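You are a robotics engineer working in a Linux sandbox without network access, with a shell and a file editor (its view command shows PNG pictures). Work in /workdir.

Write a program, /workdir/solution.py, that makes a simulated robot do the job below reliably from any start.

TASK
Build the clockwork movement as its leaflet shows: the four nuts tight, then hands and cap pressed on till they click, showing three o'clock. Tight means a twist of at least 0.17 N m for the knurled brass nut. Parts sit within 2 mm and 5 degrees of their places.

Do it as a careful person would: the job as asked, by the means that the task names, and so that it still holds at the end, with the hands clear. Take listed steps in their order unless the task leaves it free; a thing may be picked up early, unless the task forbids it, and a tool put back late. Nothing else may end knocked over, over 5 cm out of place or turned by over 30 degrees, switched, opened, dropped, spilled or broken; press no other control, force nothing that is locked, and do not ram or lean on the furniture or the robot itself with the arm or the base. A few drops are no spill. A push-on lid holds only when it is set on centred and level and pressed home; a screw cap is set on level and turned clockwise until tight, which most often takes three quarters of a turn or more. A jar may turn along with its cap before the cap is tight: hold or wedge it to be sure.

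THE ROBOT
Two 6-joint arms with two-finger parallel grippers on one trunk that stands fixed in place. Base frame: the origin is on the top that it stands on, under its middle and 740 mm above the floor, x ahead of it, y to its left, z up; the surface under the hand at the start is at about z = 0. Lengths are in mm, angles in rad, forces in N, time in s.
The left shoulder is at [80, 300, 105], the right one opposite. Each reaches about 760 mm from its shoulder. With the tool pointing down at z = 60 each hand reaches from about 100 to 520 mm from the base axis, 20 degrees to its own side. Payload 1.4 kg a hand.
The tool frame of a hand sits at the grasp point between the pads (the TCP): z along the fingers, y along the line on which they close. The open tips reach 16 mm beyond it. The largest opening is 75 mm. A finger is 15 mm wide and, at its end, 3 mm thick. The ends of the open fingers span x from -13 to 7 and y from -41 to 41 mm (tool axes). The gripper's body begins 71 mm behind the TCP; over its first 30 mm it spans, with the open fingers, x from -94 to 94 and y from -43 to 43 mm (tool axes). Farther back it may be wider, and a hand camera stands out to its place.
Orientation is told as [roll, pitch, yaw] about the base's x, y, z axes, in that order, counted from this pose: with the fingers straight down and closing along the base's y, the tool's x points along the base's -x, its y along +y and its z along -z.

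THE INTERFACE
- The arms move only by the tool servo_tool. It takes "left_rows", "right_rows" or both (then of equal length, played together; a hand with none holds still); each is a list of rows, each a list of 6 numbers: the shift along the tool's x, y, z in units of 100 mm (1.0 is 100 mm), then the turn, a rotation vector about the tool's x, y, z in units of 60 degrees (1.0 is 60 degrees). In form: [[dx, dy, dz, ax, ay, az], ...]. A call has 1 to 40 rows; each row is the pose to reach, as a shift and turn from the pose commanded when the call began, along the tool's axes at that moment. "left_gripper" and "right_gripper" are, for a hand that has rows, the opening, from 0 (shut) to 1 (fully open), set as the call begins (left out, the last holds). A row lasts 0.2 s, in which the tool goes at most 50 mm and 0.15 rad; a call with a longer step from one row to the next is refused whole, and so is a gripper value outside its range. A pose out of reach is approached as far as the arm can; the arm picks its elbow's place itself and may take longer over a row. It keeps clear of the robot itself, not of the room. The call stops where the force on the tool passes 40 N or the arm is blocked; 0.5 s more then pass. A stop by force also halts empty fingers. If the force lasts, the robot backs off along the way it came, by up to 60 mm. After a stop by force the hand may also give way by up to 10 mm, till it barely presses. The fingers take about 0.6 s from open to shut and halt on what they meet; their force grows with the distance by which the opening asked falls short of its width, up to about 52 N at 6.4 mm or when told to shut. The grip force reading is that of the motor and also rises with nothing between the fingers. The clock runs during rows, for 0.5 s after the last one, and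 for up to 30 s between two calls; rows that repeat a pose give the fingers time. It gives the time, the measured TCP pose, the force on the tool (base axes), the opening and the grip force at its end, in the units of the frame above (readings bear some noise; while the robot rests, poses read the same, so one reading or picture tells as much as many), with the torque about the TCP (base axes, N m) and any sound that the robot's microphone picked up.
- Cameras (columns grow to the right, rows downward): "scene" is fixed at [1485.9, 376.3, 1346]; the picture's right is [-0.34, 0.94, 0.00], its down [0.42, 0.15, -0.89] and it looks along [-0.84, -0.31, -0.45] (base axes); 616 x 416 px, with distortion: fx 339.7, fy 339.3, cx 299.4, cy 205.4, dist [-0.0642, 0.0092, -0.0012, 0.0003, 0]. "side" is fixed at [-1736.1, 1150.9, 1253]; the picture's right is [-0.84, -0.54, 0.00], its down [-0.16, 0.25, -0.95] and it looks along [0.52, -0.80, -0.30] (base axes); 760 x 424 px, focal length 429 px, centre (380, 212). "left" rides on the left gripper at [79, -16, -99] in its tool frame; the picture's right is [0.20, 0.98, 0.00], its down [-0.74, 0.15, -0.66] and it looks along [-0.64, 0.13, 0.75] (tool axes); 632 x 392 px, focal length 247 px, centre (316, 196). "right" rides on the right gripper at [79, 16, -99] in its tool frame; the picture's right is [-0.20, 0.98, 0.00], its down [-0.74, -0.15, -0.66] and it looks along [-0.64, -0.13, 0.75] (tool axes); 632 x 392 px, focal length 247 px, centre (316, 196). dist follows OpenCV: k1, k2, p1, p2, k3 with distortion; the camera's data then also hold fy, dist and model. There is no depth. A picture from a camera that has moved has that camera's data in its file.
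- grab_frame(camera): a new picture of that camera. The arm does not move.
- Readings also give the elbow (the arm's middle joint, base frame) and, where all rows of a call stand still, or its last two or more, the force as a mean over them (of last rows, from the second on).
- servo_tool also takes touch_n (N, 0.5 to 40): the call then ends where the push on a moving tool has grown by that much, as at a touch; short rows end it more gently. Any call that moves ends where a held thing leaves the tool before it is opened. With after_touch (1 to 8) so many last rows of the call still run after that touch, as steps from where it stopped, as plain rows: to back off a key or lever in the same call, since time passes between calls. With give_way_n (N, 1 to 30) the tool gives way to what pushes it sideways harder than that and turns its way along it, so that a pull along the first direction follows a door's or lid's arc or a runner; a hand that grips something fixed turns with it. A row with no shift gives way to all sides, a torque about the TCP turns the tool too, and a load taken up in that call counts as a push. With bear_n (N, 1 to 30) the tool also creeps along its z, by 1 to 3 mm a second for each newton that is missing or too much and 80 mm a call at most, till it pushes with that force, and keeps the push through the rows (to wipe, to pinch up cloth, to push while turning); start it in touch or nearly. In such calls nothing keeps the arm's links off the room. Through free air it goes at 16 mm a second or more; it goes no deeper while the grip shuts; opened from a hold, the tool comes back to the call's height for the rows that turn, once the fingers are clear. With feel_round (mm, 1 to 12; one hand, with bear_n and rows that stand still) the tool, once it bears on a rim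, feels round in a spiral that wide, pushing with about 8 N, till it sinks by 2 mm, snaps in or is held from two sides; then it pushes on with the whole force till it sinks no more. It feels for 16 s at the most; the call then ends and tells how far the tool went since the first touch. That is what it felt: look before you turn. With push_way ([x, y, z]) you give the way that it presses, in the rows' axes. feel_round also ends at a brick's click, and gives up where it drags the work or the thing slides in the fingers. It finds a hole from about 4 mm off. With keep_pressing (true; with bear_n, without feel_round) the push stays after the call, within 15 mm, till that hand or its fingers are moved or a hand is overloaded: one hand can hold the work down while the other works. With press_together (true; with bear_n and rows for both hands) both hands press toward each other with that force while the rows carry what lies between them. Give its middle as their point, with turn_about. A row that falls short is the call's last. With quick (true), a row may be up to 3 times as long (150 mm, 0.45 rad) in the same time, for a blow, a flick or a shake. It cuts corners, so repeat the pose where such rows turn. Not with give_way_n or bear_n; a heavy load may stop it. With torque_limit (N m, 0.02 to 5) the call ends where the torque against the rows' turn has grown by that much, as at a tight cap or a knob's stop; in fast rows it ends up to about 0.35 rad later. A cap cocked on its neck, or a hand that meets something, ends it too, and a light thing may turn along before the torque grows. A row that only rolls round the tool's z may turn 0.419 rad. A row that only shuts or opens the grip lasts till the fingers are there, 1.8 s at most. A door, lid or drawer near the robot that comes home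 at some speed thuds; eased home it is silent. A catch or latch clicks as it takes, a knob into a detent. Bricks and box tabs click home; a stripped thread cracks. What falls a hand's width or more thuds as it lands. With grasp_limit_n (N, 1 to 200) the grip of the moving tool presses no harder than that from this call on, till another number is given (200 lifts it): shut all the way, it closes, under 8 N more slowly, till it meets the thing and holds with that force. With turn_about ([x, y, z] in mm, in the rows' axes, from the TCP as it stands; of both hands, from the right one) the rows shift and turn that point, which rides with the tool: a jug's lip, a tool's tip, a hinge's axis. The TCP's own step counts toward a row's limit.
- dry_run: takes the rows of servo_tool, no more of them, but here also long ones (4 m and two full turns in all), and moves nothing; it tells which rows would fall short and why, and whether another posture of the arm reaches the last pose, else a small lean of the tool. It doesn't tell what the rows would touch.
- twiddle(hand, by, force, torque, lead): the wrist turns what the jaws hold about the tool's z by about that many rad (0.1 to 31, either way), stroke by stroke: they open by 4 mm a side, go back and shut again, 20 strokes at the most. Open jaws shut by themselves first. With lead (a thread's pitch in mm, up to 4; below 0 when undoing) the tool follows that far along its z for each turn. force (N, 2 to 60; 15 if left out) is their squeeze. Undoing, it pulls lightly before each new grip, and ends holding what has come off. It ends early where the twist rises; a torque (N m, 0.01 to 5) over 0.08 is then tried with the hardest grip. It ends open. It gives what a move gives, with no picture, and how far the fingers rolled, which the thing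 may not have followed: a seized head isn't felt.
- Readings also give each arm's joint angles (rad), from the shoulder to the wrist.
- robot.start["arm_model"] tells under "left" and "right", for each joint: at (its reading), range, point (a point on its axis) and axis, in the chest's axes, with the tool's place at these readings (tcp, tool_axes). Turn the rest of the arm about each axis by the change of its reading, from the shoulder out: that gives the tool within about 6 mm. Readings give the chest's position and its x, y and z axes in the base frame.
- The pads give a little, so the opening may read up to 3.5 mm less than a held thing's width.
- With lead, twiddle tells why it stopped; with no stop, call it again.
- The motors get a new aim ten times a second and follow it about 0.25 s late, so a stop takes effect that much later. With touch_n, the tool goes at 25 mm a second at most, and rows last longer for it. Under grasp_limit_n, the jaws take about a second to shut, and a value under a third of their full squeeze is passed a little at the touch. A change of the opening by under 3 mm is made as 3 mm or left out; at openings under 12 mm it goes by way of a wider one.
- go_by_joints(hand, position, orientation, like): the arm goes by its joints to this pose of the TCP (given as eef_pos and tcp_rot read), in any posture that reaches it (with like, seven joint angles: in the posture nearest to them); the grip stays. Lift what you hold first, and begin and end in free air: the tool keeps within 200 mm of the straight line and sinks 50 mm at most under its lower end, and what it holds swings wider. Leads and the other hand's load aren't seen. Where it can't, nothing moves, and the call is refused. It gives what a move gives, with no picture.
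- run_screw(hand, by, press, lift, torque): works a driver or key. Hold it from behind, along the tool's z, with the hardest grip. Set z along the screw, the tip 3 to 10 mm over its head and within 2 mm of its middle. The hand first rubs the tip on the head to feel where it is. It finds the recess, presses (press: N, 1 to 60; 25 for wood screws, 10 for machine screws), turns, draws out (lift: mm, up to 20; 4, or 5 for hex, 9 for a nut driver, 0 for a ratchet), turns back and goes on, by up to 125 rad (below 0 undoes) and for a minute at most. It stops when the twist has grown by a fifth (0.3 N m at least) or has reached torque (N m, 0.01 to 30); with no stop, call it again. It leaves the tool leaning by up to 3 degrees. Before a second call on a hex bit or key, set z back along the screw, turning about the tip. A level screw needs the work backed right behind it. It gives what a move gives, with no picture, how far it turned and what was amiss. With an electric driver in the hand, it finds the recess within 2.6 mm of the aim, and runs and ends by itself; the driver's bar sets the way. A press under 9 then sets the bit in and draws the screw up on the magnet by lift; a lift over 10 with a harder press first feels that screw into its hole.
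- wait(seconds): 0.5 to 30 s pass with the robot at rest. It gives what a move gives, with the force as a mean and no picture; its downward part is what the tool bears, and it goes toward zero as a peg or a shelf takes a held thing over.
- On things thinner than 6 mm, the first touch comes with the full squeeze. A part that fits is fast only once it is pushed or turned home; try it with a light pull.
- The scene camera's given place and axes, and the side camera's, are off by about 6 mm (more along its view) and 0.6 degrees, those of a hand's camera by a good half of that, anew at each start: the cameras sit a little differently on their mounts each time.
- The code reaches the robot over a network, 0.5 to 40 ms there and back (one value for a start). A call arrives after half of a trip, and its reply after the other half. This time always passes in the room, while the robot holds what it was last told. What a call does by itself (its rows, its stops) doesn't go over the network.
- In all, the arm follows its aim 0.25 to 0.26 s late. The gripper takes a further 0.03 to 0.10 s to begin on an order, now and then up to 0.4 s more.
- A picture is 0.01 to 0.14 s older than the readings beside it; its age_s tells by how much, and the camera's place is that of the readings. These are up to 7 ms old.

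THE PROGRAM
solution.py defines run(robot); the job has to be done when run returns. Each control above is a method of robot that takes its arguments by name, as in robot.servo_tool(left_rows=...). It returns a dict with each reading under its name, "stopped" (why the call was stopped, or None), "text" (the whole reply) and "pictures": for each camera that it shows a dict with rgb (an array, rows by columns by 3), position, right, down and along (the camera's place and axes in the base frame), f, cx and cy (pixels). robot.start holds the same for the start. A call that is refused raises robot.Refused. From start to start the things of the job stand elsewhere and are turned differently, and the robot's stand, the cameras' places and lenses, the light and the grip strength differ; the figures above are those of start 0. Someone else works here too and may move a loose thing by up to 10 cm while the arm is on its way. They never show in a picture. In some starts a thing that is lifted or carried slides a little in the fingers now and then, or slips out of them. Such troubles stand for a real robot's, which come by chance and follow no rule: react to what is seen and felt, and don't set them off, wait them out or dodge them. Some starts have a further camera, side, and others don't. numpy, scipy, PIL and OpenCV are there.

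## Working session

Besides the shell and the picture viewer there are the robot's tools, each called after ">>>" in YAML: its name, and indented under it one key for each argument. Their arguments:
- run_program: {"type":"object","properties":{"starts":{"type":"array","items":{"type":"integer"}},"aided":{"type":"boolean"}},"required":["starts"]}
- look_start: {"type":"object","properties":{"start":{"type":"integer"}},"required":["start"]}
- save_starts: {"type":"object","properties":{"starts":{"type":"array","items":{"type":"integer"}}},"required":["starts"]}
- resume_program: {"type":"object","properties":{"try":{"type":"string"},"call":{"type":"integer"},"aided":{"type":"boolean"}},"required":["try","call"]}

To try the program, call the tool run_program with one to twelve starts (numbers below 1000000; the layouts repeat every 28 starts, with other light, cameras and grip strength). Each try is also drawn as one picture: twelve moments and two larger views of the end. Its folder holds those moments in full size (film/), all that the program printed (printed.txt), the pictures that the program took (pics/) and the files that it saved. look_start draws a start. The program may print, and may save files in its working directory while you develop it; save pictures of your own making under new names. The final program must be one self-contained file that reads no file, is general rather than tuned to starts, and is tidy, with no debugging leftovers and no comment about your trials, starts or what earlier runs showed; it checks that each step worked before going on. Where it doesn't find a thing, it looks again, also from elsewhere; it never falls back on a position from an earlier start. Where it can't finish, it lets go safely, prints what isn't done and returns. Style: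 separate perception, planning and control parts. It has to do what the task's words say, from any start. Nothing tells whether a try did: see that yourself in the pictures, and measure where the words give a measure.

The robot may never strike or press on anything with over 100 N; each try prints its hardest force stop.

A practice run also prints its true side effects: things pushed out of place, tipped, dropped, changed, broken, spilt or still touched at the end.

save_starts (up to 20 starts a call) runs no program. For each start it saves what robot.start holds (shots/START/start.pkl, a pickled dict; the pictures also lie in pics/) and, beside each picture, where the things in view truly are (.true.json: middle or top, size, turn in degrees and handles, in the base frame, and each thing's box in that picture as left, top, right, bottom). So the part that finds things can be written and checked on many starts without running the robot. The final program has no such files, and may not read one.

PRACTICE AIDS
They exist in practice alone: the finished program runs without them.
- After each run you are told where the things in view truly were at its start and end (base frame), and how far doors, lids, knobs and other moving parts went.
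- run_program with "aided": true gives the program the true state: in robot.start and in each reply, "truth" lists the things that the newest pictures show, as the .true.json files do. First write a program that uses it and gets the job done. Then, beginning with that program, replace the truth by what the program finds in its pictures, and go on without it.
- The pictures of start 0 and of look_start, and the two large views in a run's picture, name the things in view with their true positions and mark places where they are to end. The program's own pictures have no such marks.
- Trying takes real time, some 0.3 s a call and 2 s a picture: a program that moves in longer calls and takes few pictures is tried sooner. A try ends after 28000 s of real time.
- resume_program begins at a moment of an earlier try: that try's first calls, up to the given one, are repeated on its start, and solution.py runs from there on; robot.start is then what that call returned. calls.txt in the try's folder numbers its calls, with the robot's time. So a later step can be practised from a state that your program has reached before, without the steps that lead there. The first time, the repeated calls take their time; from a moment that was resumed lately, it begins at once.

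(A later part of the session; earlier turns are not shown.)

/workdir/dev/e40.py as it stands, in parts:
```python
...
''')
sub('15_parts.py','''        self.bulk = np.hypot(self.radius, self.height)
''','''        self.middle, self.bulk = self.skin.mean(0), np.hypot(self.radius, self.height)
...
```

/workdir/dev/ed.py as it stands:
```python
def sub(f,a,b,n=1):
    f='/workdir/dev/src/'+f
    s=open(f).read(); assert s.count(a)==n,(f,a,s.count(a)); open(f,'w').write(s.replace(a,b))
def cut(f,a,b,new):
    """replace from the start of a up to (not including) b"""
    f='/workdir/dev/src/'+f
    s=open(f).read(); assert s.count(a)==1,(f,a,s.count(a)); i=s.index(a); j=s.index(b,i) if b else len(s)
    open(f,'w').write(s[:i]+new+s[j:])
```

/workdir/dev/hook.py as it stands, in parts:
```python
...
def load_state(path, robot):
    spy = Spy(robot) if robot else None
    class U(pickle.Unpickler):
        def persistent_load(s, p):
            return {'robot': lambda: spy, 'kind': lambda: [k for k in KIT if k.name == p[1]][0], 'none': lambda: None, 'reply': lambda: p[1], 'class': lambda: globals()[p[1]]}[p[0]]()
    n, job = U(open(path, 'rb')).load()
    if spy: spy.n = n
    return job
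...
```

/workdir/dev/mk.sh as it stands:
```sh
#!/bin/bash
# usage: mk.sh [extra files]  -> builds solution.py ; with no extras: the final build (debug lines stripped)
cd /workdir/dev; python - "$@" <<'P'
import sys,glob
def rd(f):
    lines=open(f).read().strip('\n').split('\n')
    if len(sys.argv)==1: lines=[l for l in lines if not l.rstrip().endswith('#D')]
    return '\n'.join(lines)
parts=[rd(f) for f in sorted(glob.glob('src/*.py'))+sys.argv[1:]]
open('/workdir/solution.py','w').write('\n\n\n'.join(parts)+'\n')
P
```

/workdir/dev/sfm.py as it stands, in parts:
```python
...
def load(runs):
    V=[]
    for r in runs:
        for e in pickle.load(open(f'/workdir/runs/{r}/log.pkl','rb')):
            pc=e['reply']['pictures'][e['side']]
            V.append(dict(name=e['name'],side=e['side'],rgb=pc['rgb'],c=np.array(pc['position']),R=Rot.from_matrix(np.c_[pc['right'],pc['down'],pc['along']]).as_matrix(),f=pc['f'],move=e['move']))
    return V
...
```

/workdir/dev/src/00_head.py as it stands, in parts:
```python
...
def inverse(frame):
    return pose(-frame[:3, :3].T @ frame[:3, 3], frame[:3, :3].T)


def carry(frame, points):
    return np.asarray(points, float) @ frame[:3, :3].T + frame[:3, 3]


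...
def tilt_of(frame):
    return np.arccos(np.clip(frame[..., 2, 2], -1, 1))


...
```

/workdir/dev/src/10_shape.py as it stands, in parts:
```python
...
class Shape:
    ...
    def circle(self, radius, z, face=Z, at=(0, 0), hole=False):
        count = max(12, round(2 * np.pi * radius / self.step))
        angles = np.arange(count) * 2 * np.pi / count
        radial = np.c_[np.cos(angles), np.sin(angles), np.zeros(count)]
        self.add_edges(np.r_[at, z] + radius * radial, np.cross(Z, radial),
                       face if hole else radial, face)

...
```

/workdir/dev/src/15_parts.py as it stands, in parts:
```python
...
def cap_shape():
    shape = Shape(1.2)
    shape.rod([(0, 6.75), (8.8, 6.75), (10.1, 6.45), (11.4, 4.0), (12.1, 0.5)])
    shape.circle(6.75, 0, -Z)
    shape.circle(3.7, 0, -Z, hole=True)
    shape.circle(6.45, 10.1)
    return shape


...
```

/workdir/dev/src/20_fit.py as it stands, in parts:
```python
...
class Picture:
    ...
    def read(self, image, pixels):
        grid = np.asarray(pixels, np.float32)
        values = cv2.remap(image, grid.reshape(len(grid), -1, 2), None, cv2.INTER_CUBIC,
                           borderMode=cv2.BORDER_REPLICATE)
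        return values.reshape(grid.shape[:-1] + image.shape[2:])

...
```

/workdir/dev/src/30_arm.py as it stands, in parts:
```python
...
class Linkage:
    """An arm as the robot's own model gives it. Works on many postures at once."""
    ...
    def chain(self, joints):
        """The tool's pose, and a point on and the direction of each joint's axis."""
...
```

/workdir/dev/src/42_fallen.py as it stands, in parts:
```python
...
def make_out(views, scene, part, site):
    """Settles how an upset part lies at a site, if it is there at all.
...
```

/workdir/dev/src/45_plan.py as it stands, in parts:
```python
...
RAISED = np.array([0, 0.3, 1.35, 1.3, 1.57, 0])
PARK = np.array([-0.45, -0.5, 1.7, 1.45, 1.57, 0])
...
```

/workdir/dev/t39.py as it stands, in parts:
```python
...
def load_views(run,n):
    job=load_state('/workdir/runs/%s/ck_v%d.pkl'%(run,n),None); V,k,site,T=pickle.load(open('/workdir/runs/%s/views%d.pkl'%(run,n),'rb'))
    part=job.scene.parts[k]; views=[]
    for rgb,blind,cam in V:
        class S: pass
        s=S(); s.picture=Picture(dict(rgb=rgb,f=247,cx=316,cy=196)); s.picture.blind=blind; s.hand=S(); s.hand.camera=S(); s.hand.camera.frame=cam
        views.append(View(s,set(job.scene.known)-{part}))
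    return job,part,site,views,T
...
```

```bash
cd /workdir/dev; cat src/60_job*
```

```text
# =============================================================================
# Control: the job
# =============================================================================

TIGHT_TWIST = 0.25


class Job:
    """Works through the leaflet, one part after the other."""

    def __init__(self, robot):
        self.robot, self.belief = robot, Belief()
        self.hands = [Hand(robot, side, self.belief) for side in ("left", "right")]
        self.scene = Scene(self.belief)
        self.planner = Planner(self.scene, self.hands)
        self.plate, self.steps = self.scene.plate, leaflet()
        self.busy = None     # the hand that is not parked
        self.misses = 0      # looks in a row that lacked the back plate

    # ------------------------------------------------------------------ moving

    def go(self, hand, posture, opening=None):
        """Takes a hand to a posture, after the other one has made room. Tells whether it could."""
        if hand is not self.busy:
            self.park()
        routes = self.planner.routes(hand, posture, hand.opening if opening is None else opening)
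        route = next(filter(hand.is_clear, islice(routes, 8)), None)
        if route:
            self.busy = hand
            hand.follow(route, opening=opening)
            hand.take_up_sag(0.7)
        return bool(route)

    def park(self):
        if self.busy and not self.go(self.busy, PARK):
            raise Mishap("an arm finds no way back")
        self.busy = None

    def travel(self, hand, target, opening=None):
        """Takes a tool to a pose. With a load it halts above it first, to learn its sag."""
        posture, margin = hand.solve(target)
        if margin >= 0 and hand.held:
            self.go(hand, raised(hand, posture, 20))
        if margin < 0 or not self.go(hand, posture, opening):
            raise Mishap("the arm cannot get there")
        log("    travel", self.robot.n, "spare %.1f" % self.planner.spare, tw(twist_between(target, hand.tool.frame)))  #D

    # ------------------------------------------------------------------ looking

    def look(self, hand, needed=(), sought=()):
        """Measures the parts in a new picture. Returns the needed ones that it lacks."""
        shot, scene, seen = hand.shoot(), self.scene, []
        note_before(self, shot)  #D
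        msg = []  #D
        if hand.held:
            hand.held.loosen(spread(0.5, 0.01))
            if (scene.observe(shot, hand.held, most_surprise=16)
                    or scene.observe_near(shot, hand.held)):
                seen.append(hand.held)
            msg.append("%s%s %.2f/%d/%.0f" % ("" if seen else "!!", short(hand.held), hand.held.last[0].support, hand.held.last[0].count, hand.held.last[1]))  #D
        for part in sorted(scene.known, key=lambda part: -part.kind.radius):
            if part is not hand.held and (part in needed or scene.in_view(shot, part) > 0.3):
                if scene.observe(shot, part):
                    seen.append(part)
                msg.append("%s%s %.2f/%d/%.0f" % ("" if part in seen else "!!", short(part), part.last[0].support, part.last[0].count, part.last[1]))  #D
        seen += [part.parent for part in seen if part.kind in (FRONT_PLATE, DIAL)]
        lacking = [part for part in needed
                   if part not in seen and not scene.observe_near(shot, part)]
        msg += ["NEAR %s %s %.2f" % (short(part), part not in lacking, part.last[0].support) for part in needed if part not in seen]  #D
        for part in sought:
            if not part.sightings:
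                scene.search(shot, part)
                if part.sightings: msg.append("+%s %.2f" % (short(part), max(t[2].support for t in scene.trials)))  #D
        note_look(self, shot, msg, any(part not in seen for part in needed) or bool(sought))  #D
        return lacking

    def survey(self):
        """Calibrates both cameras and looks over the table for the whole kit."""
        for hand in self.hands:
            self.scene.calibrate_mount(Shot(hand, self.robot.start["pictures"][hand.side]))
        for hand in self.hands:
            hand.follow([RAISED])
            for k, posture in enumerate(LOOKOUTS[hand.side]):
                hand.follow([np.array(posture)], opening=0)
                kinds = (TRAIN * (self.plate.sightings > 0) if hand.side == "left"
                         else [FRONT_PLATE, DIAL] + SMALL_PARTS * (k > 0))
                self.look(hand, sought=[part for part in self.scene.parts
                                        if part.kind in (BACK_PLATE, *kinds)])
            hand.follow([PARK])
        log('missing', [p.kind.name for p in self.scene.parts if not p.sightings])  #D
        self.find(self.scene.parts)
        if not self.plate.sightings:
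            raise Mishap("the back plate is nowhere to be seen")
        self.planner.fence_off_leaflet()

    def find(self, parts):
        """Looks for those parts that are missing, from one set of lookouts after the other."""
        for part in parts:
            tours, last = self.planner.tours(part), part.frame[:3, 3]
            while part.missing and (tour := next(tours, None)):
                views = self.look_from(*tour, part, parts)
                if part.upset and part.sightings:
                    self.inspect(part, carry(part.frame, part.kind.middle))
                if part.upset and views:
                    for site in fall_sites(views, part.kind, last, self.plate.frame):
                        if part.upset:
                            self.inspect(part, site)

    def look_from(self, hand, postures, part, sought=()):
        """Gathers views from some lookouts for as long as a part is missing."""
        views = []
        for posture in postures:
            if part.missing and self.go(hand, posture, 0):
                self.look(hand, sought=sought)
                views.append(View(hand.shot, set(self.scene.known) - {part}))
        return views

    def inspect(self, part, site):
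        """Takes close looks at a site to see whether, and how, an upset part lies there."""
        lookouts = self.planner.lookouts_round(site, 135 + 1.2 * part.kind.bulk)
        views = self.look_from(*lookouts, part)
        save_views(self, views, part, site)  #D
        if len(views) > 1:
            make_out(views, self.scene, part, site)
        part.upset = not part.sightings

    def look_at_plate(self, hand, *parts):
        lacking = self.plate in self.look(hand, [self.plate, *parts])
        self.misses = self.misses + 1 if lacking else 0
        if self.misses > 1:
            self.scene.forget(self.plate)
        if lacking:
            raise Mishap("the back plate is not seen where it was")

    def look_with_load(self, grip):
        if grip.base:
            self.look_at_plate(grip.hand, grip.part)
        else:
            self.look(grip.hand, [grip.part])

    # ------------------------------------------------------------------ taking and placing

    def plan(self, step):
        loose = [part for part in self.scene.of_kind(step.kind) if part.parent is None]
        self.find(loose)
        loose = [part for part in loose if part.sightings]
        if not loose:
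            raise Impasse(f"the {step.kind.name} is nowhere to be seen")
        if any(part.frame[0, 3] < NEAR_ROBOT for part in loose):
            self.park()
        step.grip = grip = self.planner.choose_grip(step, loose)
        if grip is None:
            raise Impasse(f"the {step.kind.name} is out of reach")
        step.tried.append((grip.hand, grip.part.frame @ grip.tool))
        log(step.kind.name, grip.note, grip.part.frame[:3, 3].round())  #D

    def take(self, step):
        """Closes the fingers on a part, after a look whether it is still there."""
        grip = step.grip
        hand, part, expected = grip.hand, grip.part, grip.part.frame
        way = way_out(expected @ grip.tool, grip.across)
        self.travel(hand, shifted(expected @ grip.tool, way * step.lift), step.width + JAW_PLAY)
        if self.look(hand, [part]) and part.parent is None:
            self.scene.forget(part)
            self.look(hand, sought=[part])
        if part.missing or np.linalg.norm(twist_between(expected, part.frame)[:3]) > 12:
            raise Mishap("it is not where it was")
        if not hand.is_clear([hand.solve(part.frame @ grip.tool, hand.posture)[0]]):
            raise Mishap("the arm cannot get down to it")
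        hand.settle(shifted(part.frame @ grip.tool, way * (step.lift - 8)), tolerance=1.0)
        hand.rise(8 - step.lift, 6, way)
        above = hand.tool.frame[2, 3] - (part.frame @ grip.tool)[2, 3]
        log("    at grip", tw(twist_between(part.frame @ grip.tool, hand.tool.frame)))  #D
        if above > (8 if part.toppled else 5):
            raise Mishap("something is in the fingers' way")
        if above > 0.8:
            hand.rise(-above, 3)
        hand.grip(0)
        hand.sounds.clear()
        log("    width", hand.opening, tw(twist_between(part.frame @ grip.tool, hand.tool.frame)))  #D
        if abs(hand.opening - step.width) > 2.8:
            raise Mishap("the fingers did not close on it")
        if part.parent is None:
            grip.origin = grip.place() if part.toppled else part.frame
        part.hand_over(hand.tool, spread(1.0, 0.02 + 0.08 * np.abs(part.frame[:3, 2])))
        hand.held = part

    def fetch(self, step):
        self.plan(step)
        self.take(step)
        step.grip.hand.heave(step.lift)
        self.look(step.grip.hand, [step.grip.part])

    def stir(self, grip, level, reach):
        """Circles and rocks a part that bears on something, so that it may find its hole."""
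        hand, yaw = grip.hand, 2 * reach / max(grip.part.kind.radius, 30)
        hand.sweep([shifted(grip.over_place(max(level - 5, -4), yaw * np.sin(2 * phase)),
                            np.r_[polar(reach, phase), 0])
                    for phase in np.linspace(0, 2 * np.pi, 25)])
        hand.line_to(shifted(hand.tool.frame, -4 * Z), 3)
        report(self, "stirred", grip)  #D

    def enter(self, grip, approach, entry, slack):
        """Brings a held part over the tips of its pins and a little way down them."""
        hand, passed = grip.hand, max(entry - 5, slack)
        self.travel(hand, grip.over_place(approach))
        if approach > entry + 15:
            self.look_with_load(grip)
            hand.settle(grip.over_place(approach - 4), grip.part.local[:3, 3], 2.0)
            hand.line_to(grip.over_place(entry + 12), 6)
        for reach in (0, 0, 1.5, 2.5, 3.5):
            self.look_with_load(grip)
            hand.settle(grip.over_place(entry + 4), grip.part.local[:3, 3])
            hand.rise(-13, 3)
            report(self, "gate", grip)  #D
            if reach and grip.offset()[2] > passed:
                self.stir(grip, grip.offset()[2], reach)
            if grip.offset()[2] <= passed:
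                return
            if grip.base and abs(entry - grip.offset()[2]) < 6:
                self.scene.feel(grip.part, grip.base, entry - grip.offset()[2])
            hand.rise(14)
        raise Mishap("it does not go on its pin")

    def lower(self, grip, slack):
        """Slides a held part down to its place, stirring it where it sticks."""
        hand = grip.hand
        for reach in (1.0, 2.0, 3.5, None):
            if grip.offset()[2] > 8:
                hand.rise(4 - grip.offset()[2], 5, touch_n=10)
            hand.line_to(shifted(hand.goal, Z * (max(-grip.offset()[2] - 4, -8)
                                                 + hand.tool.frame[2, 3] - hand.goal[2, 3])), 3)
            report(self, "lowered", grip)  #D
            if grip.offset()[2] < slack or hand.clicked:
                return
            if reach:
                hand.line_to(grip.over_place(grip.offset()[2] + 3), 4)
                self.look_with_load(grip)
                self.stir(grip, grip.offset()[2] - 3, reach)
        raise Mishap("it sticks on its way down")

    def seat(self, step):
        """Takes a part down its pins, rightly turned, and presses it on if it is to click."""
        grip, hand = step.grip, step.grip.hand
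        for tries_left in (3, 2, 1, 0):
            self.lower(grip, step.slack)
            self.look_with_load(grip)
            report(self, "seated", grip)  #D
            height, yaw = grip.offset()[[2, 5]]
            true = height < step.slack + 0.5 and (step.kind not in AIMED or abs(yaw) < 0.025)
            if true or not tries_left or hand.clicked:
                break
            hand.settle(grip.over_place(height + 2), grip.part.local[:3, 3], 1.5)
        if step.kind in PRESSED:
            if not hand.clicked:
                hand.press(grip.part.local[:3, 3], 28, 6)
            step.fast = hand.clicked

    def let_go(self, step, grip):
        hand, part = grip.hand, grip.part
        grip.tool = inverse(part.local)
        part.hand_over(grip.base, spread(0.7, (0.01, 0.01, 0.06)))
        hand.held = None
        hand.grip(step.width + JAW_PLAY - 2)
        hand.rise(max(step.entry - 15, 22) if grip.base else step.lift,
                  way=way_out(hand.goal, grip.across))
        if self.look(hand, [part]):
            hand.back_off(25)
            self.look(hand, [part])
        report(self, "released", grip)  #D

    def fit(self, step):
        """Carries a held part to the back plate and sets it in its place."""
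        grip = step.grip
        self.enter(grip, step.approach, step.entry, step.slack)
        for gate in step.gates[1:]:
            level = gate - grip.seat[2, 3]
            grip.hand.line_to(grip.over_place(level + 4), 5, touch_n=10)
            self.look_with_load(grip)
            grip.hand.line_to(grip.over_place(level + 3), 3)
        self.seat(step)
        self.let_go(step, grip)

    def set_down(self, step, seat):
        """Puts a held part on the table, or back on what it waited on."""
        grip = replace(step.grip, base=None, seat=seat)
        slack = 4.0 if step.kind.rest and seat[2, 3] > step.kind.rest / 2 else step.lift
        self.enter(grip, step.lift + 4, step.lift - 8, slack)
        self.lower(grip, slack)
        self.let_go(step, grip)
        if grip.across:
            self.scene.forget(grip.part, upset=True)

    def leave(self, hand):
        """Lowers what a hand holds till it rests on something, and lets go of it."""
        with suppress(Mishap):
            hand.rise(-hand.held.frame[2, 3] - 15, 5, touch_n=8)
        self.scene.forget(hand.held, upset=True)
        hand.held = None
        hand.grip(hand.opening + JAW_PLAY)
        hand.back_off(35)

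    def refit(self, step):
        """Takes hold of a part on its pins once more. One that has clicked is pulled off."""
        grip, hand = step.grip, step.grip.hand
        self.take(step)
        step.refits += 1
        if step.fast:
            hand.press(grip.part.local[:3, 3], -32, 5)
            if hand.heard("pop"):
                step.fast = False
                hand.sounds.clear()
                hand.line_to(grip.over_place(step.entry + 12), 4)
                return
            hand.line_to(grip.over_place(0), 3)
        else:
            self.seat(step)
        self.let_go(step, grip)

    def recover(self, step):
        """Gets the busy hand clear of things after a mishap. It keeps what it still holds."""
        hand, grip = self.busy, step.grip
        if hand is None:
            return
        if hand.held is None:
            if hand.goal[2, 3] < ARBOR_TOP + 40:
                hand.grip(max(hand.opening, step.width) + 8)
                hand.back_off(35)
            return
        offset = grip.offset()
        over_pins = grip.base and np.linalg.norm(offset[:2]) < 12
        hand.grip(0)
        if hand.opening < step.width - 4:
            self.look_for_fallen(step, over_pins)
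        elif over_pins and offset[2] < step.entry + 8:
            hand.rise(step.entry + 11 - offset[2], 6)

    def look_for_fallen(self, step, over_pins):
        """A part has left the fingers. It may have slid down its pins; else it is sought anew."""
        grip, hand, part = step.grip, step.grip.hand, step.grip.part
        hand.held = None
        self.scene.forget(part, upset=True)
        hand.back_off(35, opening=step.width + JAW_PLAY)
        if over_pins:
            part.reset(grip.base, grip.seat, spread((0.5, 0.5, 2), (0.01, 0.01, 0.2)))
            part.upset = False
            if self.look(hand, [part]):
                self.scene.forget(part, upset=True)

    # ------------------------------------------------------------------ making fast

    def tighten(self, step):
        """Runs a nut down stroke by stroke till a second, slow stroke proves it tight."""
        nut, opening = step.grip.part, 36.0

        def axis(height=0.0):
            return carry(self.plate.frame, (*step.grip.seat[:2, 3], NUT_GRIP_LEVEL + height))

        def heading():
            return middle + wrap(yaw_of(hand.goal @ pose(rotation=TOOL_DOWN)) - middle)

        def arc(start, end, pace, sink=0.0):
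            shares = np.linspace(0, 1, 2 + int(abs(end - start) / pace))[1:]
            return [tool_pose(axis(-sink * share), start + (end - start) * share, tilt)
                    for share in shares]

        def stroke(start, end, pace):
            """Tells whether the twist ended the stroke, and how far it went."""
            hand.sweep(arc(heading(), start, 0.14), 2, opening=opening)
            free = hand.sweep(arc(start, end, pace, 1.0), 3, opening=0, torque_limit=TIGHT_TWIST)
            log("    stroke", self.robot.n, free, "%.2f" % (start - heading()), "tip", (carry(hand.tool.frame, (4 * np.sin(tilt) - 1, 0, TIP)) - axis()).round(1), hand.reading("contact_force"), hand.reading("moment"), hand.opening)  #D
            if abs(hand.opening - step.width) > 2.8:
                raise Mishap("the fingers lost hold of it")
            return not free, start - heading()

        hand, headings, tilt = self.planner.choose_stroke(nut, axis(), opening)
        if len(headings) < 5:
            raise Impasse("a nut's stud is out of reach")
        first, middle, last = headings[0], headings.mean(), headings[-1]
        log("  tighten", hand.side, "stroke %.2f tilt %.2f" % (first - last, tilt))  #D
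        self.travel(hand, tool_pose(axis(24), middle, tilt), opening)
        self.look_at_plate(hand)
        hand.settle(tool_pose(axis(16), middle, tilt), tolerance=1.0)
        hand.rise(-16, 6)
        turned, tight = 0.0, False
        while turned < 55 and not tight:
            resisted, angle = stroke(first, last, 0.14)
            turned += max(angle, 0.5)
            if resisted:
                resisted, angle = stroke(middle, max(middle - 0.6, last), 0.03)
                tight = resisted and angle < 0.2
        hand.grip(opening)
        hand.line_to(tool_pose(axis(22), heading(), tilt))
        step.grip.seat = flat(*step.grip.seat[:2, 3], NUT_TIGHT)
        nut.reset(self.plate, step.grip.seat, spread((0.5, 0.5, 2.5), 0.01))
        self.look(hand, [nut])
        step.fast = tight and step.grip.offset()[2] < 2.5
        log("    nut at", nut.local[:3, 3], "turned %.1f" % turned, step.fast)  #D

    def press_from_above(self, step):
        """Presses a hand's hub, with the arbor between the fingertips, or the cap's top."""
        part = step.grip.part
        opening, top = (0.0, 12.0) if step.kind is CAP else (7.5, 8.0)

        def point(height):
            return carry(self.plate.frame, Z * (part.local[2, 3] + top + height))

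        hand, headings, tilt = self.planner.choose_stroke(part, point(20), opening)
        if not len(headings):
            raise Impasse(f"the {part.kind.name} is out of reach")
        heading, clear = headings.mean(), max(ARBOR_TOP + 3 - part.local[2, 3] - top, 4)
        self.travel(hand, tool_pose(point(clear + 10), heading, tilt), opening)
        self.look_at_plate(hand)
        hand.settle(tool_pose(point(clear), heading, tilt))
        hand.sounds.clear()
        hand.rise(-clear - 2, 3)
        hand.press((0, 0, TIP), 32, 8)
        hand.rise(clear + 18, 6)
        part.loosen(spread((0.2, 0.2, 2), 0.03))
        lacking = self.look(hand, [part])
        step.fast = hand.clicked or not lacking and -3 < step.grip.offset()[2] < 0.8
        report(self, "pressed", step.grip)  #D

    # ------------------------------------------------------------------ the leaflet

    def fault(self, step):
        """What is still wrong with a step, or None."""
        if step.grip is None or step.grip.part.parent is not self.plate:
            return "not fitted"
        offset = step.grip.offset()
        if step.kind is NUT:
            return None if step.fast else "not tight"
        most_turn, most_height = (0.055, 2.2) if step.refits < 2 else (0.087, 3.5)
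        if step.kind in AIMED and abs(offset[5]) > most_turn:
            return "turned"
        if step.kind in PRESSED:
            return None if step.fast else "not pressed home"
        return "not down" if offset[2] > most_height else None

    def advance(self, step, carried):
        """Does the next thing that a step needs. A part that would not go on is gripped anew."""
        self.find([self.plate])
        if not self.plate.sightings:
            raise Impasse("the back plate is nowhere to be seen")
        fault = self.fault(step)
        if fault == "not tight":
            self.tighten(step)
        elif fault == "not pressed home":
            self.press_from_above(step)
        elif fault != "not fitted":
            self.refit(step)
        elif not (step.grip and step.grip.hand.held):
            self.fetch(step)
        elif carried > 5:
            hand, tool = step.tried[-1]
            self.travel(hand, shifted(tool, Z * step.lift))
            self.leave(hand)
        elif step.grip.base is None:
            self.set_down(step, self.planner.spot_in_reach(step))
        elif carried > 2:
            self.set_down(step, step.grip.origin)
        else:
            self.fit(step)

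    def carry_out(self, step):
        carried, attempts = 0, Counter()
        while fault := self.fault(step):
            attempts[fault] += 1
            if attempts[fault] > (30 if fault == "not fitted" else 6):
                raise Impasse(f"the {step.kind.name} is still {fault}")
            carried = carried + 1 if step.grip and step.grip.hand.held else 0
            try:
                try:
                    self.advance(step, carried)
                except Mishap as mishap:
                    print(f"{step.kind.name}: {mishap}")
                    log("MISHAP", self.robot.n, step.kind.name, mishap); save_state(self, "m%d" % self.robot.n)  #D
                    self.recover(step)
            except Mishap as mishap:
                print(f"{step.kind.name}, while getting clear: {mishap}")
                log("MISHAP2", self.robot.n, mishap)  #D

    def withdraw(self):
        """Puts back what is still held, or else lowers it till it rests, and gets clear."""
        hand = self.busy
        for step in self.steps:
            if hand and step.grip and step.grip.part is hand.held:
                with suppress(Mishap):
                    self.set_down(step, step.grip.origin)
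        if hand and hand.held:
            with suppress(Mishap):
                self.leave(hand)
        with suppress(Mishap):
            self.park()

    def build(self):
        try:
            self.survey()
            for step in self.steps:
                self.carry_out(step)
                save_state(self, "s%d" % self.steps.index(step))  #D
        except (Mishap, Impasse) as trouble:
            print(f"Giving up: {trouble}.")
            log("Impasse", trouble)  #D
        finally:
            self.withdraw()
        undone = [f"{step.kind.name} {self.fault(step)}" for step in self.steps if self.fault(step)]
        print(f"Not done: {', '.join(undone)}." if undone else "The movement is built.")
        log("FINISHED", undone)  #D


def run(robot):
    Job(robot).build()
```

```bash
cd /workdir/dev; cat t42.py; cat t39.py | head -40; cat t37.py; cat x1.py; ls /workdir; ls /workdir/runs 2>/dev/null | tail
```

```text
__name__='x'; exec(open('t39.py').read())
ims=[]
for run,n in (('039_start243',186),('039_start243',551),('039_start247',589),('039_start243',840)):
    job,part,site,views,T=load_views(run,n); print(run,n); make_out(views,job.scene,part,site)
    F=tumbled_pose(views,part.kind,site,2.1,3.2)
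    for v in views[:3]: ims.append(overlay(v.picture,[],200,box=boxed(v,site,17)))
    for v in views[:3]: ims.append(overlay(v.picture,[trace(v.picture,v.camera,part.kind.shape,F)],200,box=boxed(v,site,17)))
sheet(ims,width=1250)
job=load_state('/workdir/runs/039_start243/ck_f299.pkl',None); calls=pickle.load(open('/workdir/runs/039_start243/calls.pkl','rb'))
h=job.hands[1]
for n in (323,330):
    q=np.array(calls[n-1][3]['right_joint angles'])[Linkage.TURNING]; tool,P,_=h.linkage.chain(q); print(q,'\n',P.round(),tool[:3,3].round())
print([(p.kind.name,p.frame[:3,3].round()) for p in job.scene.known[:3]])
exec(open('/workdir/solution.py').read())
exec('def overlay'+open('use.py').read().split('def overlay')[1])
def log(*a): print(*a)
def load_views(run,n):
    job=load_state('/workdir/runs/%s/ck_v%d.pkl'%(run,n),None); V,k,site,T=pickle.load(open('/workdir/runs/%s/views%d.pkl'%(run,n),'rb'))
    part=job.scene.parts[k]; views=[]
    for rgb,blind,cam in V:
        class S: pass
        s=S(); s.picture=Picture(dict(rgb=rgb,f=247,cx=316,cy=196)); s.picture.blind=blind; s.hand=S(); s.hand.camera=S(); s.hand.camera.frame=cam
        views.append(View(s,set(job.scene.known)-{part}))
    return job,part,site,views,T
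def boxed(v,site,r=20):
    c=np.rint(v.picture.project(carry(inverse(v.camera),site))).astype(int); return (c[0]-r,c[1]-r,c[0]+r,c[1]+r)
if __name__=='__main__':
    ims=[]
    for run,n in (('038_start249',419),('038_start249',449),('037_start245',437)):
        job,part,site,views,T=load_views(run,n)
        for v in views: ims.append(overlay(v.picture,[],250,box=boxed(v,site)))
    sheet(ims,width=1280)
# righting: are there grips?
exec(open('/workdir/solution.py').read())
def log(*a): pass
Body.upset=False
Hand.is_clear=lambda s,p: True
rng=np.random.default_rng(int(sys.argv[1]))
def settle(kind,f):
    t=tilt_of(f); st=[s for s in leaflet() if s.kind is kind][0]
    if kind in WHEELS: nt=0 if t<0.1 else st.perches[1] if t<1.5 else t
    elif kind is ANCHOR: nt=t
    else: nt=0 if t<0.6 else np.pi/2 if t<1.9 else t
    a=f[:3,2]; hd=np.arctan2(a[1],a[0]); 
    return flat(*carry(f,kind.middle)[:2],0,hd)@perched(kind,nt,rng.uniform(0,6.28) if kind is not ANCHOR else 0)
cases=[(0,'rest'),(1,'rest'),(2,'rest'),(3,'rest'),(4,90),(0,'flip'),(1,'flip'),(2,'flip'),(3,'flip'),(6,180),(6,90),(13,90),(11,175)]
for k,tilt in cases[int(sys.argv[3]):int(sys.argv[4])]:
  for rep in range(int(sys.argv[2])):
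    run=rng.choice(['228','240','241','245','246'])
    job=load_state('/workdir/runs/035_start%s/ck_s%d.pkl'%(run,max(k-1,0)),None); step=leaflet()[k]; kind=step.kind
    part=[p for p in job.scene.of_kind(kind) if p.parent is None or k==0][0]
    t={'rest':step.perches[1],'flip':np.pi/2+np.arctan2(kind.radius-6.3,54-kind.face)}.get(tilt) or np.radians(tilt)
    while True:
        xy=rng.uniform((170,-250 if k>4 else -50),(400,100 if k>4 else 330))
        if min(p.kind.shape.distance(carry(inverse(p.frame),np.r_[xy,6])) for p in job.scene.known if p is not part)>kind.radius+12: break
    part.reset(None,flat(*xy,0,rng.uniform(0,6.28))@perched(kind,t,0 if kind is ANCHOR else rng.uniform(0,6.28)),spread(1,.01))
    print(kind.name,tilt,xy.round())
    for i in range(5):
        t0=time.time(); g=job.planner.choose_grip(step,[part])
        print('     ',g and g.note,'%.0fs'%(time.time()-t0),flush=True)
        if not g: break
        part.reset(None,settle(kind,g.place()),spread(1,.01))
        if not part.toppled: break
def run(robot):
    job = Job(Spy(robot))
    try: job.build()
    except Exception: log(traceback.format_exc())
    finally: finish(job)
dev
pics
runs
shots
solution.py
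start0
036_start249
037_start241
037_start245
038_start228
038_start240
038_start246
038_start249
039_start243
039_start247
039_start249
```

```bash
cd /workdir/dev; cat hook.py; cat x8.py; cat sum.sh sec.sh
```

```text
# ---------------------------------------------------------------- development harness
import pickle, time, sys, glob, traceback
np.set_printoptions(precision=2, suppress=True, linewidth=220)
class Spy:
    def __init__(s, robot, n=0):
        s._r = robot; s.start = robot.start; s.Refused = robot.Refused; s.n = n; s.log = []
    def __getattr__(s, name):
        f = getattr(s._r, name)
        def call(**kw):
            r = f(**kw); s.n += 1
            s.log.append((s.n, name, kw, {k: v for k, v in r.items() if k != 'pictures'}))
            return r
        return call
class _P(pickle.Pickler):
    def persistent_id(s, o):
        if isinstance(o, Spy): return ('robot', '')
        if isinstance(o, Kind): return ('kind', o.name)
        if isinstance(o, (Shot,)): return ('none', '')
        if isinstance(o, dict) and 'pictures' in o: return ('reply', {k: v for k, v in o.items() if k != 'pictures'})
        if isinstance(o, type) and globals().get(o.__name__) is o and o.__module__ == Kind.__module__: return ('class', o.__name__)
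def _new(c): return object.__new__(c)
def _red(s, o):
    if type(o).__module__ == Kind.__module__ and hasattr(o, '__dict__') and not isinstance(o, type): return (object.__new__, (type(o),), o.__dict__)
    return NotImplemented
_P.reducer_override = _red
def save_state(job, name):
    with open('ck_%s.pkl' % name, 'wb') as f: _P(f).dump((job.robot.n, job))
    log('CKPT', name, 'call', job.robot.n)
def load_state(path, robot):
    spy = Spy(robot) if robot else None
    class U(pickle.Unpickler):
        def persistent_load(s, p):
            return {'robot': lambda: spy, 'kind': lambda: [k for k in KIT if k.name == p[1]][0], 'none': lambda: None, 'reply': lambda: p[1], 'class': lambda: globals()[p[1]]}[p[0]]()
    n, job = U(open(path, 'rb')).load()
    if spy: spy.n = n
    return job
_LOG = []
def log(*a):
    _LOG.append(' '.join(str(x) for x in a))
    with open('log.txt', 'a') as f: f.write(_LOG[-1] + '\n')
def short(p): return "".join(w[:3] for w in p.kind.name.split())
def tw(t): return '[%5.1f %5.1f %5.1f |%5.1f %5.1f %5.1f]' % (*t[:3], *np.degrees(t[3:]))
def overlay_shot(scene, shot, name):
    im = cv2.resize(shot.picture.rgb, None, fx=2, fy=2, interpolation=cv2.INTER_CUBIC); cam = shot.hand.camera.frame
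    for k, p in enumerate(scene.known):
        o = trace(shot.picture, cam, p.kind.shape, p.frame, [(q.kind.shape, q.frame) for q in scene.known if q is not p and np.linalg.norm(q.frame[:3, 3] - p.frame[:3, 3]) < q.kind.bulk + p.kind.bulk + 50])
        for x, y in np.rint(o.pixels * 2 + 0.5).astype(int): im[y, x] = im[y, x - 1] = im[y - 1, x] = [(0, 255, 255), (255, 0, 255), (0, 255, 0), (255, 0, 0)][scene.parts.index(p) % 4]
    cv2.imwrite(name + '.jpg', im[::-1, ::-1, ::-1], [cv2.IMWRITE_JPEG_QUALITY, 92])
def finish(job):
    pickle.dump(job.robot.log, open('calls.pkl', 'wb'))
KEYS = ['stopped', 'text', 'time_s', 'chest position', 'chest axes', 'head pan, tilt', 'taken', 'pictures', 'arm_model', 'truth']
def extras(reply): return [(k, v) for k, v in reply.items() if k not in KEYS and 'so far' not in k and k[:4] not in ('left', 'righ', 'stop')]
_LAG = []
def note_call(hand):
    _LAG.append((hand.side, hand.aim.copy(), hand.tool.joints.copy(), hand.reading('contact_force'), hand.reading('moment'), hand.reply['stopped']))
    e = extras(hand.reply)
    if e or (hand.reply['stopped'] and 'torque grew' not in hand.reply['stopped']): log('      ! call', hand.robot.n, hand.reply['stopped'], e)
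_PRE = [None]; _TRUE = {}
def note_before(job, shot):
    import io
    f = io.BytesIO(); _P(f).dump((job.robot.n, job)); _PRE[0] = f.getvalue()
def note_look(job, shot, msg, keep):
    n = job.robot.n
    held = shot.hand.held
    if held is not None:
        g = [s.grip for s in job.steps if s.grip and s.grip.part is held][-1]
        msg = ['held ' + tw(twist_between(inverse(g.tool), held.local))] + msg
    log('    look', n, shot.hand.side, '|'.join(msg))
    overlay_shot(job.scene, shot, 'o%03d' % n)
    if keep:
        open('pre%03d.pkl' % n, 'wb').write(_PRE[0]); cv2.imwrite('raw%03d_%s.png' % (n, shot.hand.side), shot.picture.rgb[..., ::-1])
    T = job.robot.log[-1][3].get('truth')
    if T:
        T = T['things'] if isinstance(T, dict) else T
        ch = []
        for t in T:
            v = (*t['centre'], t['yaw'], t['tilt']); old = _TRUE.setdefault(t['name'], [])
            if 'brass nut' in t['name']: v = (*v[:3], 0, v[4])
            if 'wick' in t['name']: continue
            if old and not any(np.abs(np.subtract(v, o)).max() < 2.5 for o in (old if 'brass nut' in t['name'] else old[-1:])): ch.append('%s %s' % (t['name'].split()[-2][:5] + t['name'].split()[-1][:2], [int(x) for x in v])); old.append(v)
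            if not old or ('brass nut' in t['name'] and n < 30): old.append(v)
        if ch: log('      true:', *ch)
def report(job, tag, g):
    h = g.hand
    log('   ', tag, job.robot.n, 't %.0f' % h.reply['time_s'], tw(g.offset()), 'F', h.reading('contact_force'), 'w', h.opening)
def finish(job):
    pickle.dump(job.robot.log, open('calls.pkl', 'wb'))
def steps_from(job, first, last=99):
    try:
        for k, step in enumerate(job.steps):
            if first <= k <= last:
                job.carry_out(step); save_state(job, 's%d' % k)
        job.park(); log('FINISHED', [s.fast for s in job.steps[6:]])
    except Exception: log(traceback.format_exc())
    finally: finish(job)

def save_views(job, views, part, site):
    save_state(job, 'v%d' % job.robot.n)
    pickle.dump(([(v.picture.rgb, v.picture.blind, v.camera) for v in views], job.scene.parts.index(part), site, job.robot.log[-1][3].get("truth")), open('views%d.pkl' % job.robot.n, 'wb'))
def run(robot):
    job = Job(Spy(robot)); seed = int(abs(robot.start['left_eef_pos'][0]) * 10 + abs(robot.start['right_eef_pos'][2]) * 1000); rng = np.random.default_rng(seed)
    def true(part):
        T = [c[3]['truth'] for c in job.robot.log if c[1] == 'grab_frame'][-1]; T = T['things'] if isinstance(T, dict) else T
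        T = [t for t in T if part.kind.name.split()[0] in t['name'] and 'mould' not in t['name']]; m = carry(part.frame, part.kind.middle)
        t = min(T, key=lambda t: np.linalg.norm(np.subtract(t['centre'], m)), default=None)
        return 'est %s tilt %.0f true %s' % (m.round(), np.degrees(tilt_of(part.frame)), t and (t['centre'], t['tilt']))
    def guarded(step, f, *a):
        try:
            try: f(*a); return True
            except Mishap as m: log('MISHAP', job.robot.n, m); job.recover(step)
        except Mishap as m: log('MISHAP2', m)
    def fetch(step, part):
        step.grip = grip = job.planner.choose_grip(step, [part])
        if grip is None: raise Impasse('no grip')
        step.tried.append((grip.hand, grip.part.frame @ grip.tool)); log('GRIP', step.kind.name, grip.note, job.robot.n)
        job.take(step); grip.hand.heave(step.lift); job.look(grip.hand, [part])
    def drop(step):
        hand, part = step.grip.hand, step.grip.part
        spot = job.planner.free_spots(job.steps[6], [0])[0][:3, 3]; off = spot[:2] - hand.linkage.base
        hd = np.arctan2(off[1], off[0]) + rng.uniform(-.5, .5); tilt = rng.uniform(*TILTS)
        for t in (tilt, tilt - 0.2, tilt - 0.4, tilt - 0.6):
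            tool = tool_pose(spot + Z * (75 + 15 * (step.kind in TRAIN)), hd, t)
            if hand.solve(tool)[1] > 0.03: break
        job.travel(hand, tool)
        try: hand.grip(45)
        except Mishap: pass
        log('DROPPED', step.kind.name, 'tilt %.2f' % t, job.robot.n); raise Mishap('dropped on purpose')
    try:
        job.survey()
        for k in PICK(rng):
            step = job.steps[k]; loose = job.scene.of_kind(step.kind); part = loose[(k - 6) % 4] if step.kind is NUT else loose[0]
            try:
                for _ in range(3):
                    job.find([part]); job.park()
                    if guarded(step, fetch, step, part): break
                if not step.grip.hand.held: continue
                guarded(step, drop, step)
                for n in range(7):
                    if not guarded(step, job.find, [part]): continue
                    log('FOUND', step.kind.name, part.sightings, true(part), job.robot.n); save_state(job, 'f%d' % job.robot.n)
                    if not part.toppled or not part.sightings: break
                    if guarded(step, fetch, step, part):
                        for _ in range(3):
                            if step.grip.hand.held: guarded(step, job.set_down, step, job.planner.spot_in_reach(step) if step.grip.base is None else job.planner.free_spots(step, [0])[0])
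                    if step.grip.hand.held: guarded(step, job.leave, step.grip.hand)
            except Impasse as e: log('Impasse', e); job.withdraw()
        job.park(); log('FINISHED')
    except Exception: log(traceback.format_exc())
    finally: finish(job)
TILTS = (1.1, 1.5)
PICK = lambda rng: [13, 11, 13, 12, 13]
#!/bin/bash
cd /workdir/runs; for d in $(ls -d $1_*); do echo "== $d"; grep -E "MISHAP|FINISHED|Error|Impasse|missing \['|  ! call|NEAR|stirred|pressed|ASIDE|dry " $d/log.txt | grep -v "'snap'" | sed -e 's/look \([0-9]*\).*| NEAR/look \1 NEAR/' | cut -c1-190 | head -${2:-16}; done
#!/bin/bash
# sec.sh run from-regex n-lines
awk -v r="$2" '$0~r{p=1} p' /workdir/runs/$1*/log.txt | grep -v CKPT | sed -e 's/|[!]*\(nut\|dia\|anc\|fropla\|[a-z]*whe\) [0-9.]*\/[0-9]*\/[0-9]*//g' -e 's/  */ /g' -e 's/\[ /[/g' | cut -c1-${4:-150} | head -$3
```

```bash
cd /workdir/dev; cat > t43.py <<'E'
__name__='x'; exec(open('t39.py').read())
for run,n,w in (('039_start243',186,'inv'),('039_start243',551,'inv'),('039_start247',589,'inv'),('039_start243',840,'up'),('037_start245',437,'up')):
    job,part,site,views,T=load_views(run,n); print(run,n,w); make_out(views,job.scene,part,site); print('  => tilt %.0f'%np.degrees(tilt_of(part.frame)))
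E
python - <<'E'
from ed import *
sub('15_parts.py',"shape.circle(3.7, 0, -Z, hole=True)","shape.circle(2.9, 0, -Z, hole=True)")
E
./mk.sh hook.py x1.py; time python t43.py
```

```text
039_start243 186 inv
      pose [230. -51.   6.] tilt 3 153 0.69 [0.84, 0.83, 0.76, 0.77, 0.78]
      pose [229. -51.   9.] tilt 61 34 0.39 [0.51, 0.38, 0.31, 0.31, 0.72]
      pose [229. -51.   7.] tilt 172 177 0.68 [0.83, 0.75, 0.74, 0.73, 0.76]
      pose [230. -51.   6.] tilt 0 158 0.69 [0.84, 0.82, 0.74, 0.76, 0.79]
  => tilt 172
039_start243 551 inv
      pose [183. -40.   6.] tilt 5 145 0.67 [0.81, 0.76, 0.78, 0.75, 0.77]
      pose [182. -40.  10.] tilt 62 40 0.39 [0.49, 0.38, 0.34, 0.33, 0.7]
      pose [183. -40.   8.] tilt 174 183 0.69 [0.85, 0.71, 0.78, 0.73, 0.78]
      pose [183. -40.   6.] tilt 0 151 0.67 [0.83, 0.76, 0.76, 0.72, 0.76]
  => tilt 174
039_start247 589 inv
      pose [193. -16.   6.] tilt 6 149 0.69 [0.83, 0.74, 0.77, 0.78, 0.81]
      pose [192. -17.   9.] tilt 61 37 0.39 [0.44, 0.37, 0.32, 0.37, 0.71]
      pose [193. -16.   7.] tilt 177 189 0.70 [0.86, 0.74, 0.77, 0.78, 0.8]
      pose [192. -16.   6.] tilt 0 156 0.68 [0.86, 0.73, 0.75, 0.78, 0.8]
  => tilt 177
039_start243 840 up
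      pose [286. -83.   3.] tilt 2 139 0.66 [0.81, 0.82, 0.76, 0.78, 0.61]
      pose [285. -83.   6.] tilt 62 22 0.35 [0.37, 0.43, 0.38, 0.36, 0.45]
      pose [285. -83.   5.] tilt 179 131 0.58 [0.69, 0.69, 0.67, 0.66, 0.53]
      pose [285. -83.   3.] tilt 0 146 0.66 [0.82, 0.81, 0.77, 0.78, 0.6]
  => tilt 0
037_start245 437 up
      pose [223. -74.   4.] tilt 2 155 0.72 [0.92, 0.91, 0.82, 0.68, 0.8]
      pose [224. -74.   5.] tilt 75 56 0.44 [0.77, 0.42, 0.43, 0.42, 0.45]
      pose [223. -74.   6.] tilt 176 137 0.61 [0.8, 0.75, 0.66, 0.56, 0.63]
      pose [223. -74.   4.] tilt 0 165 0.73 [0.93, 0.91, 0.84, 0.7, 0.81]
  => tilt 0
real	0m36.341s
user	0m37.918s
sys	0m0.491s
```

```bash
cd /workdir/dev; cat > t44.py <<'E'
__name__='x'; exec(open('t39.py').read())
job=load_state('/workdir/runs/039_start243/ck_f299.pkl',None); calls=pickle.load(open('/workdir/runs/039_start243/calls.pkl','rb'))
h=job.hands[1]
for q in (RAISED,PARK,*[np.array(calls[n-1][3]['right_joint angles'])[Linkage.TURNING] for n in (323,330)]):
    tool,P,A=h.linkage.chain(q); print(q,'\n',np.c_[P,carry(inverse(tool),P),A@tool[:3,:3]].round(1),tool[:3,3].round(),np.degrees(np.pi-tilt_of(tool)))
print(h.linkage.low,h.linkage.high)
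E
python t44.py
```

```text
[0.   0.3  1.35 1.3  1.57 0.  ] 
 [[  59.9 -299.9   64.1  360.1   -0.2   21.1   -0.2    0.    -1. ]
 [  79.9 -299.9  105.   332.7   -0.2  -15.2    0.     1.     0. ]
 [ 157.9 -299.8  357.3  208.1    0.1 -248.     0.     1.     0. ]
 [ 406.9 -299.9  397.7  -44.1    0.1 -240.3    0.     1.     0. ]
 [ 459.7 -299.9  332.6  -83.5    0.  -166.3    1.    -0.    -0. ]
 [ 427.7 -299.9  290.3  -44.    -0.  -130.9    0.    -0.     1. ]] [ 409. -300.  153.] 10.978178785772217
[-0.45 -0.5   1.7   1.45  1.57  0.  ] 
 [[  59.9 -299.9   64.1  241.1   -0.2   80.4   -0.5    0.    -0.9]
 [  77.9 -308.6  105.   204.2   -0.2   53.8    0.     1.     0. ]
 [ -36.1 -253.5  336.7  206.4    0.1 -210.2    0.     1.     0. ]
 [ 150.  -343.4  481.4  -44.1    0.1 -240.3    0.     1.     0. ]
 [ 212.7 -373.7  434.8  -83.5    0.  -166.3    1.    -0.    -0. ]
 [ 196.4 -365.9  385.   -44.    -0.  -130.9    0.    -0.     1. ]] [ 217. -376.  249.] 28.166856102165028
[ 0.72  0.67  1.57  1.47  1.98 -0.75] 
 [[  59.9 -299.9   64.1   80.   262.9   80.4    0.6    0.1   -0.8]
 [  74.9 -286.7  105.    96.2  253.4   39.    -0.6    0.7   -0.4]
 [ 197.7 -178.   312.   149.   159.3 -202.    -0.6    0.7   -0.4]
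 [ 369.2  -26.4  206.1  -23.9  -21.6 -234.2   -0.6    0.7   -0.4]
 [ 364.1  -31.   122.5  -72.9  -27.  -166.3    0.7    0.7   -0. ]
 [ 335.4  -75.2  116.7  -44.    -0.  -130.9    0.    -0.     1. ]] [ 324. -192.   43.] 39.57003809358665
[ 0.72  0.67  1.59  1.44  1.96 -0.8 ] 
 [[  59.9 -299.9   64.1   78.8  267.    75.1    0.6    0.2   -0.8]
 [  74.9 -286.7  105.    94.2  258.3   33.2   -0.7    0.6   -0.4]
 [ 197.8 -178.2  312.   143.5  167.4 -209.8   -0.7    0.6   -0.4]
 [ 368.5  -27.6  203.1  -24.1  -19.4 -234.8   -0.7    0.6   -0.4]
 [ 364.5  -31.1  119.5  -71.6  -28.3 -166.3    0.7    0.7   -0. ]
 [ 335.2  -74.8  112.4  -44.    -0.  -130.9    0.    -0.     1. ]] [ 324. -189.   35.] 37.99533554332757
[-2.58 -1.54  0.42 -1.54  0.03 -2.06] [3.02 2.06 3.05 1.54 3.11 2.06]
```

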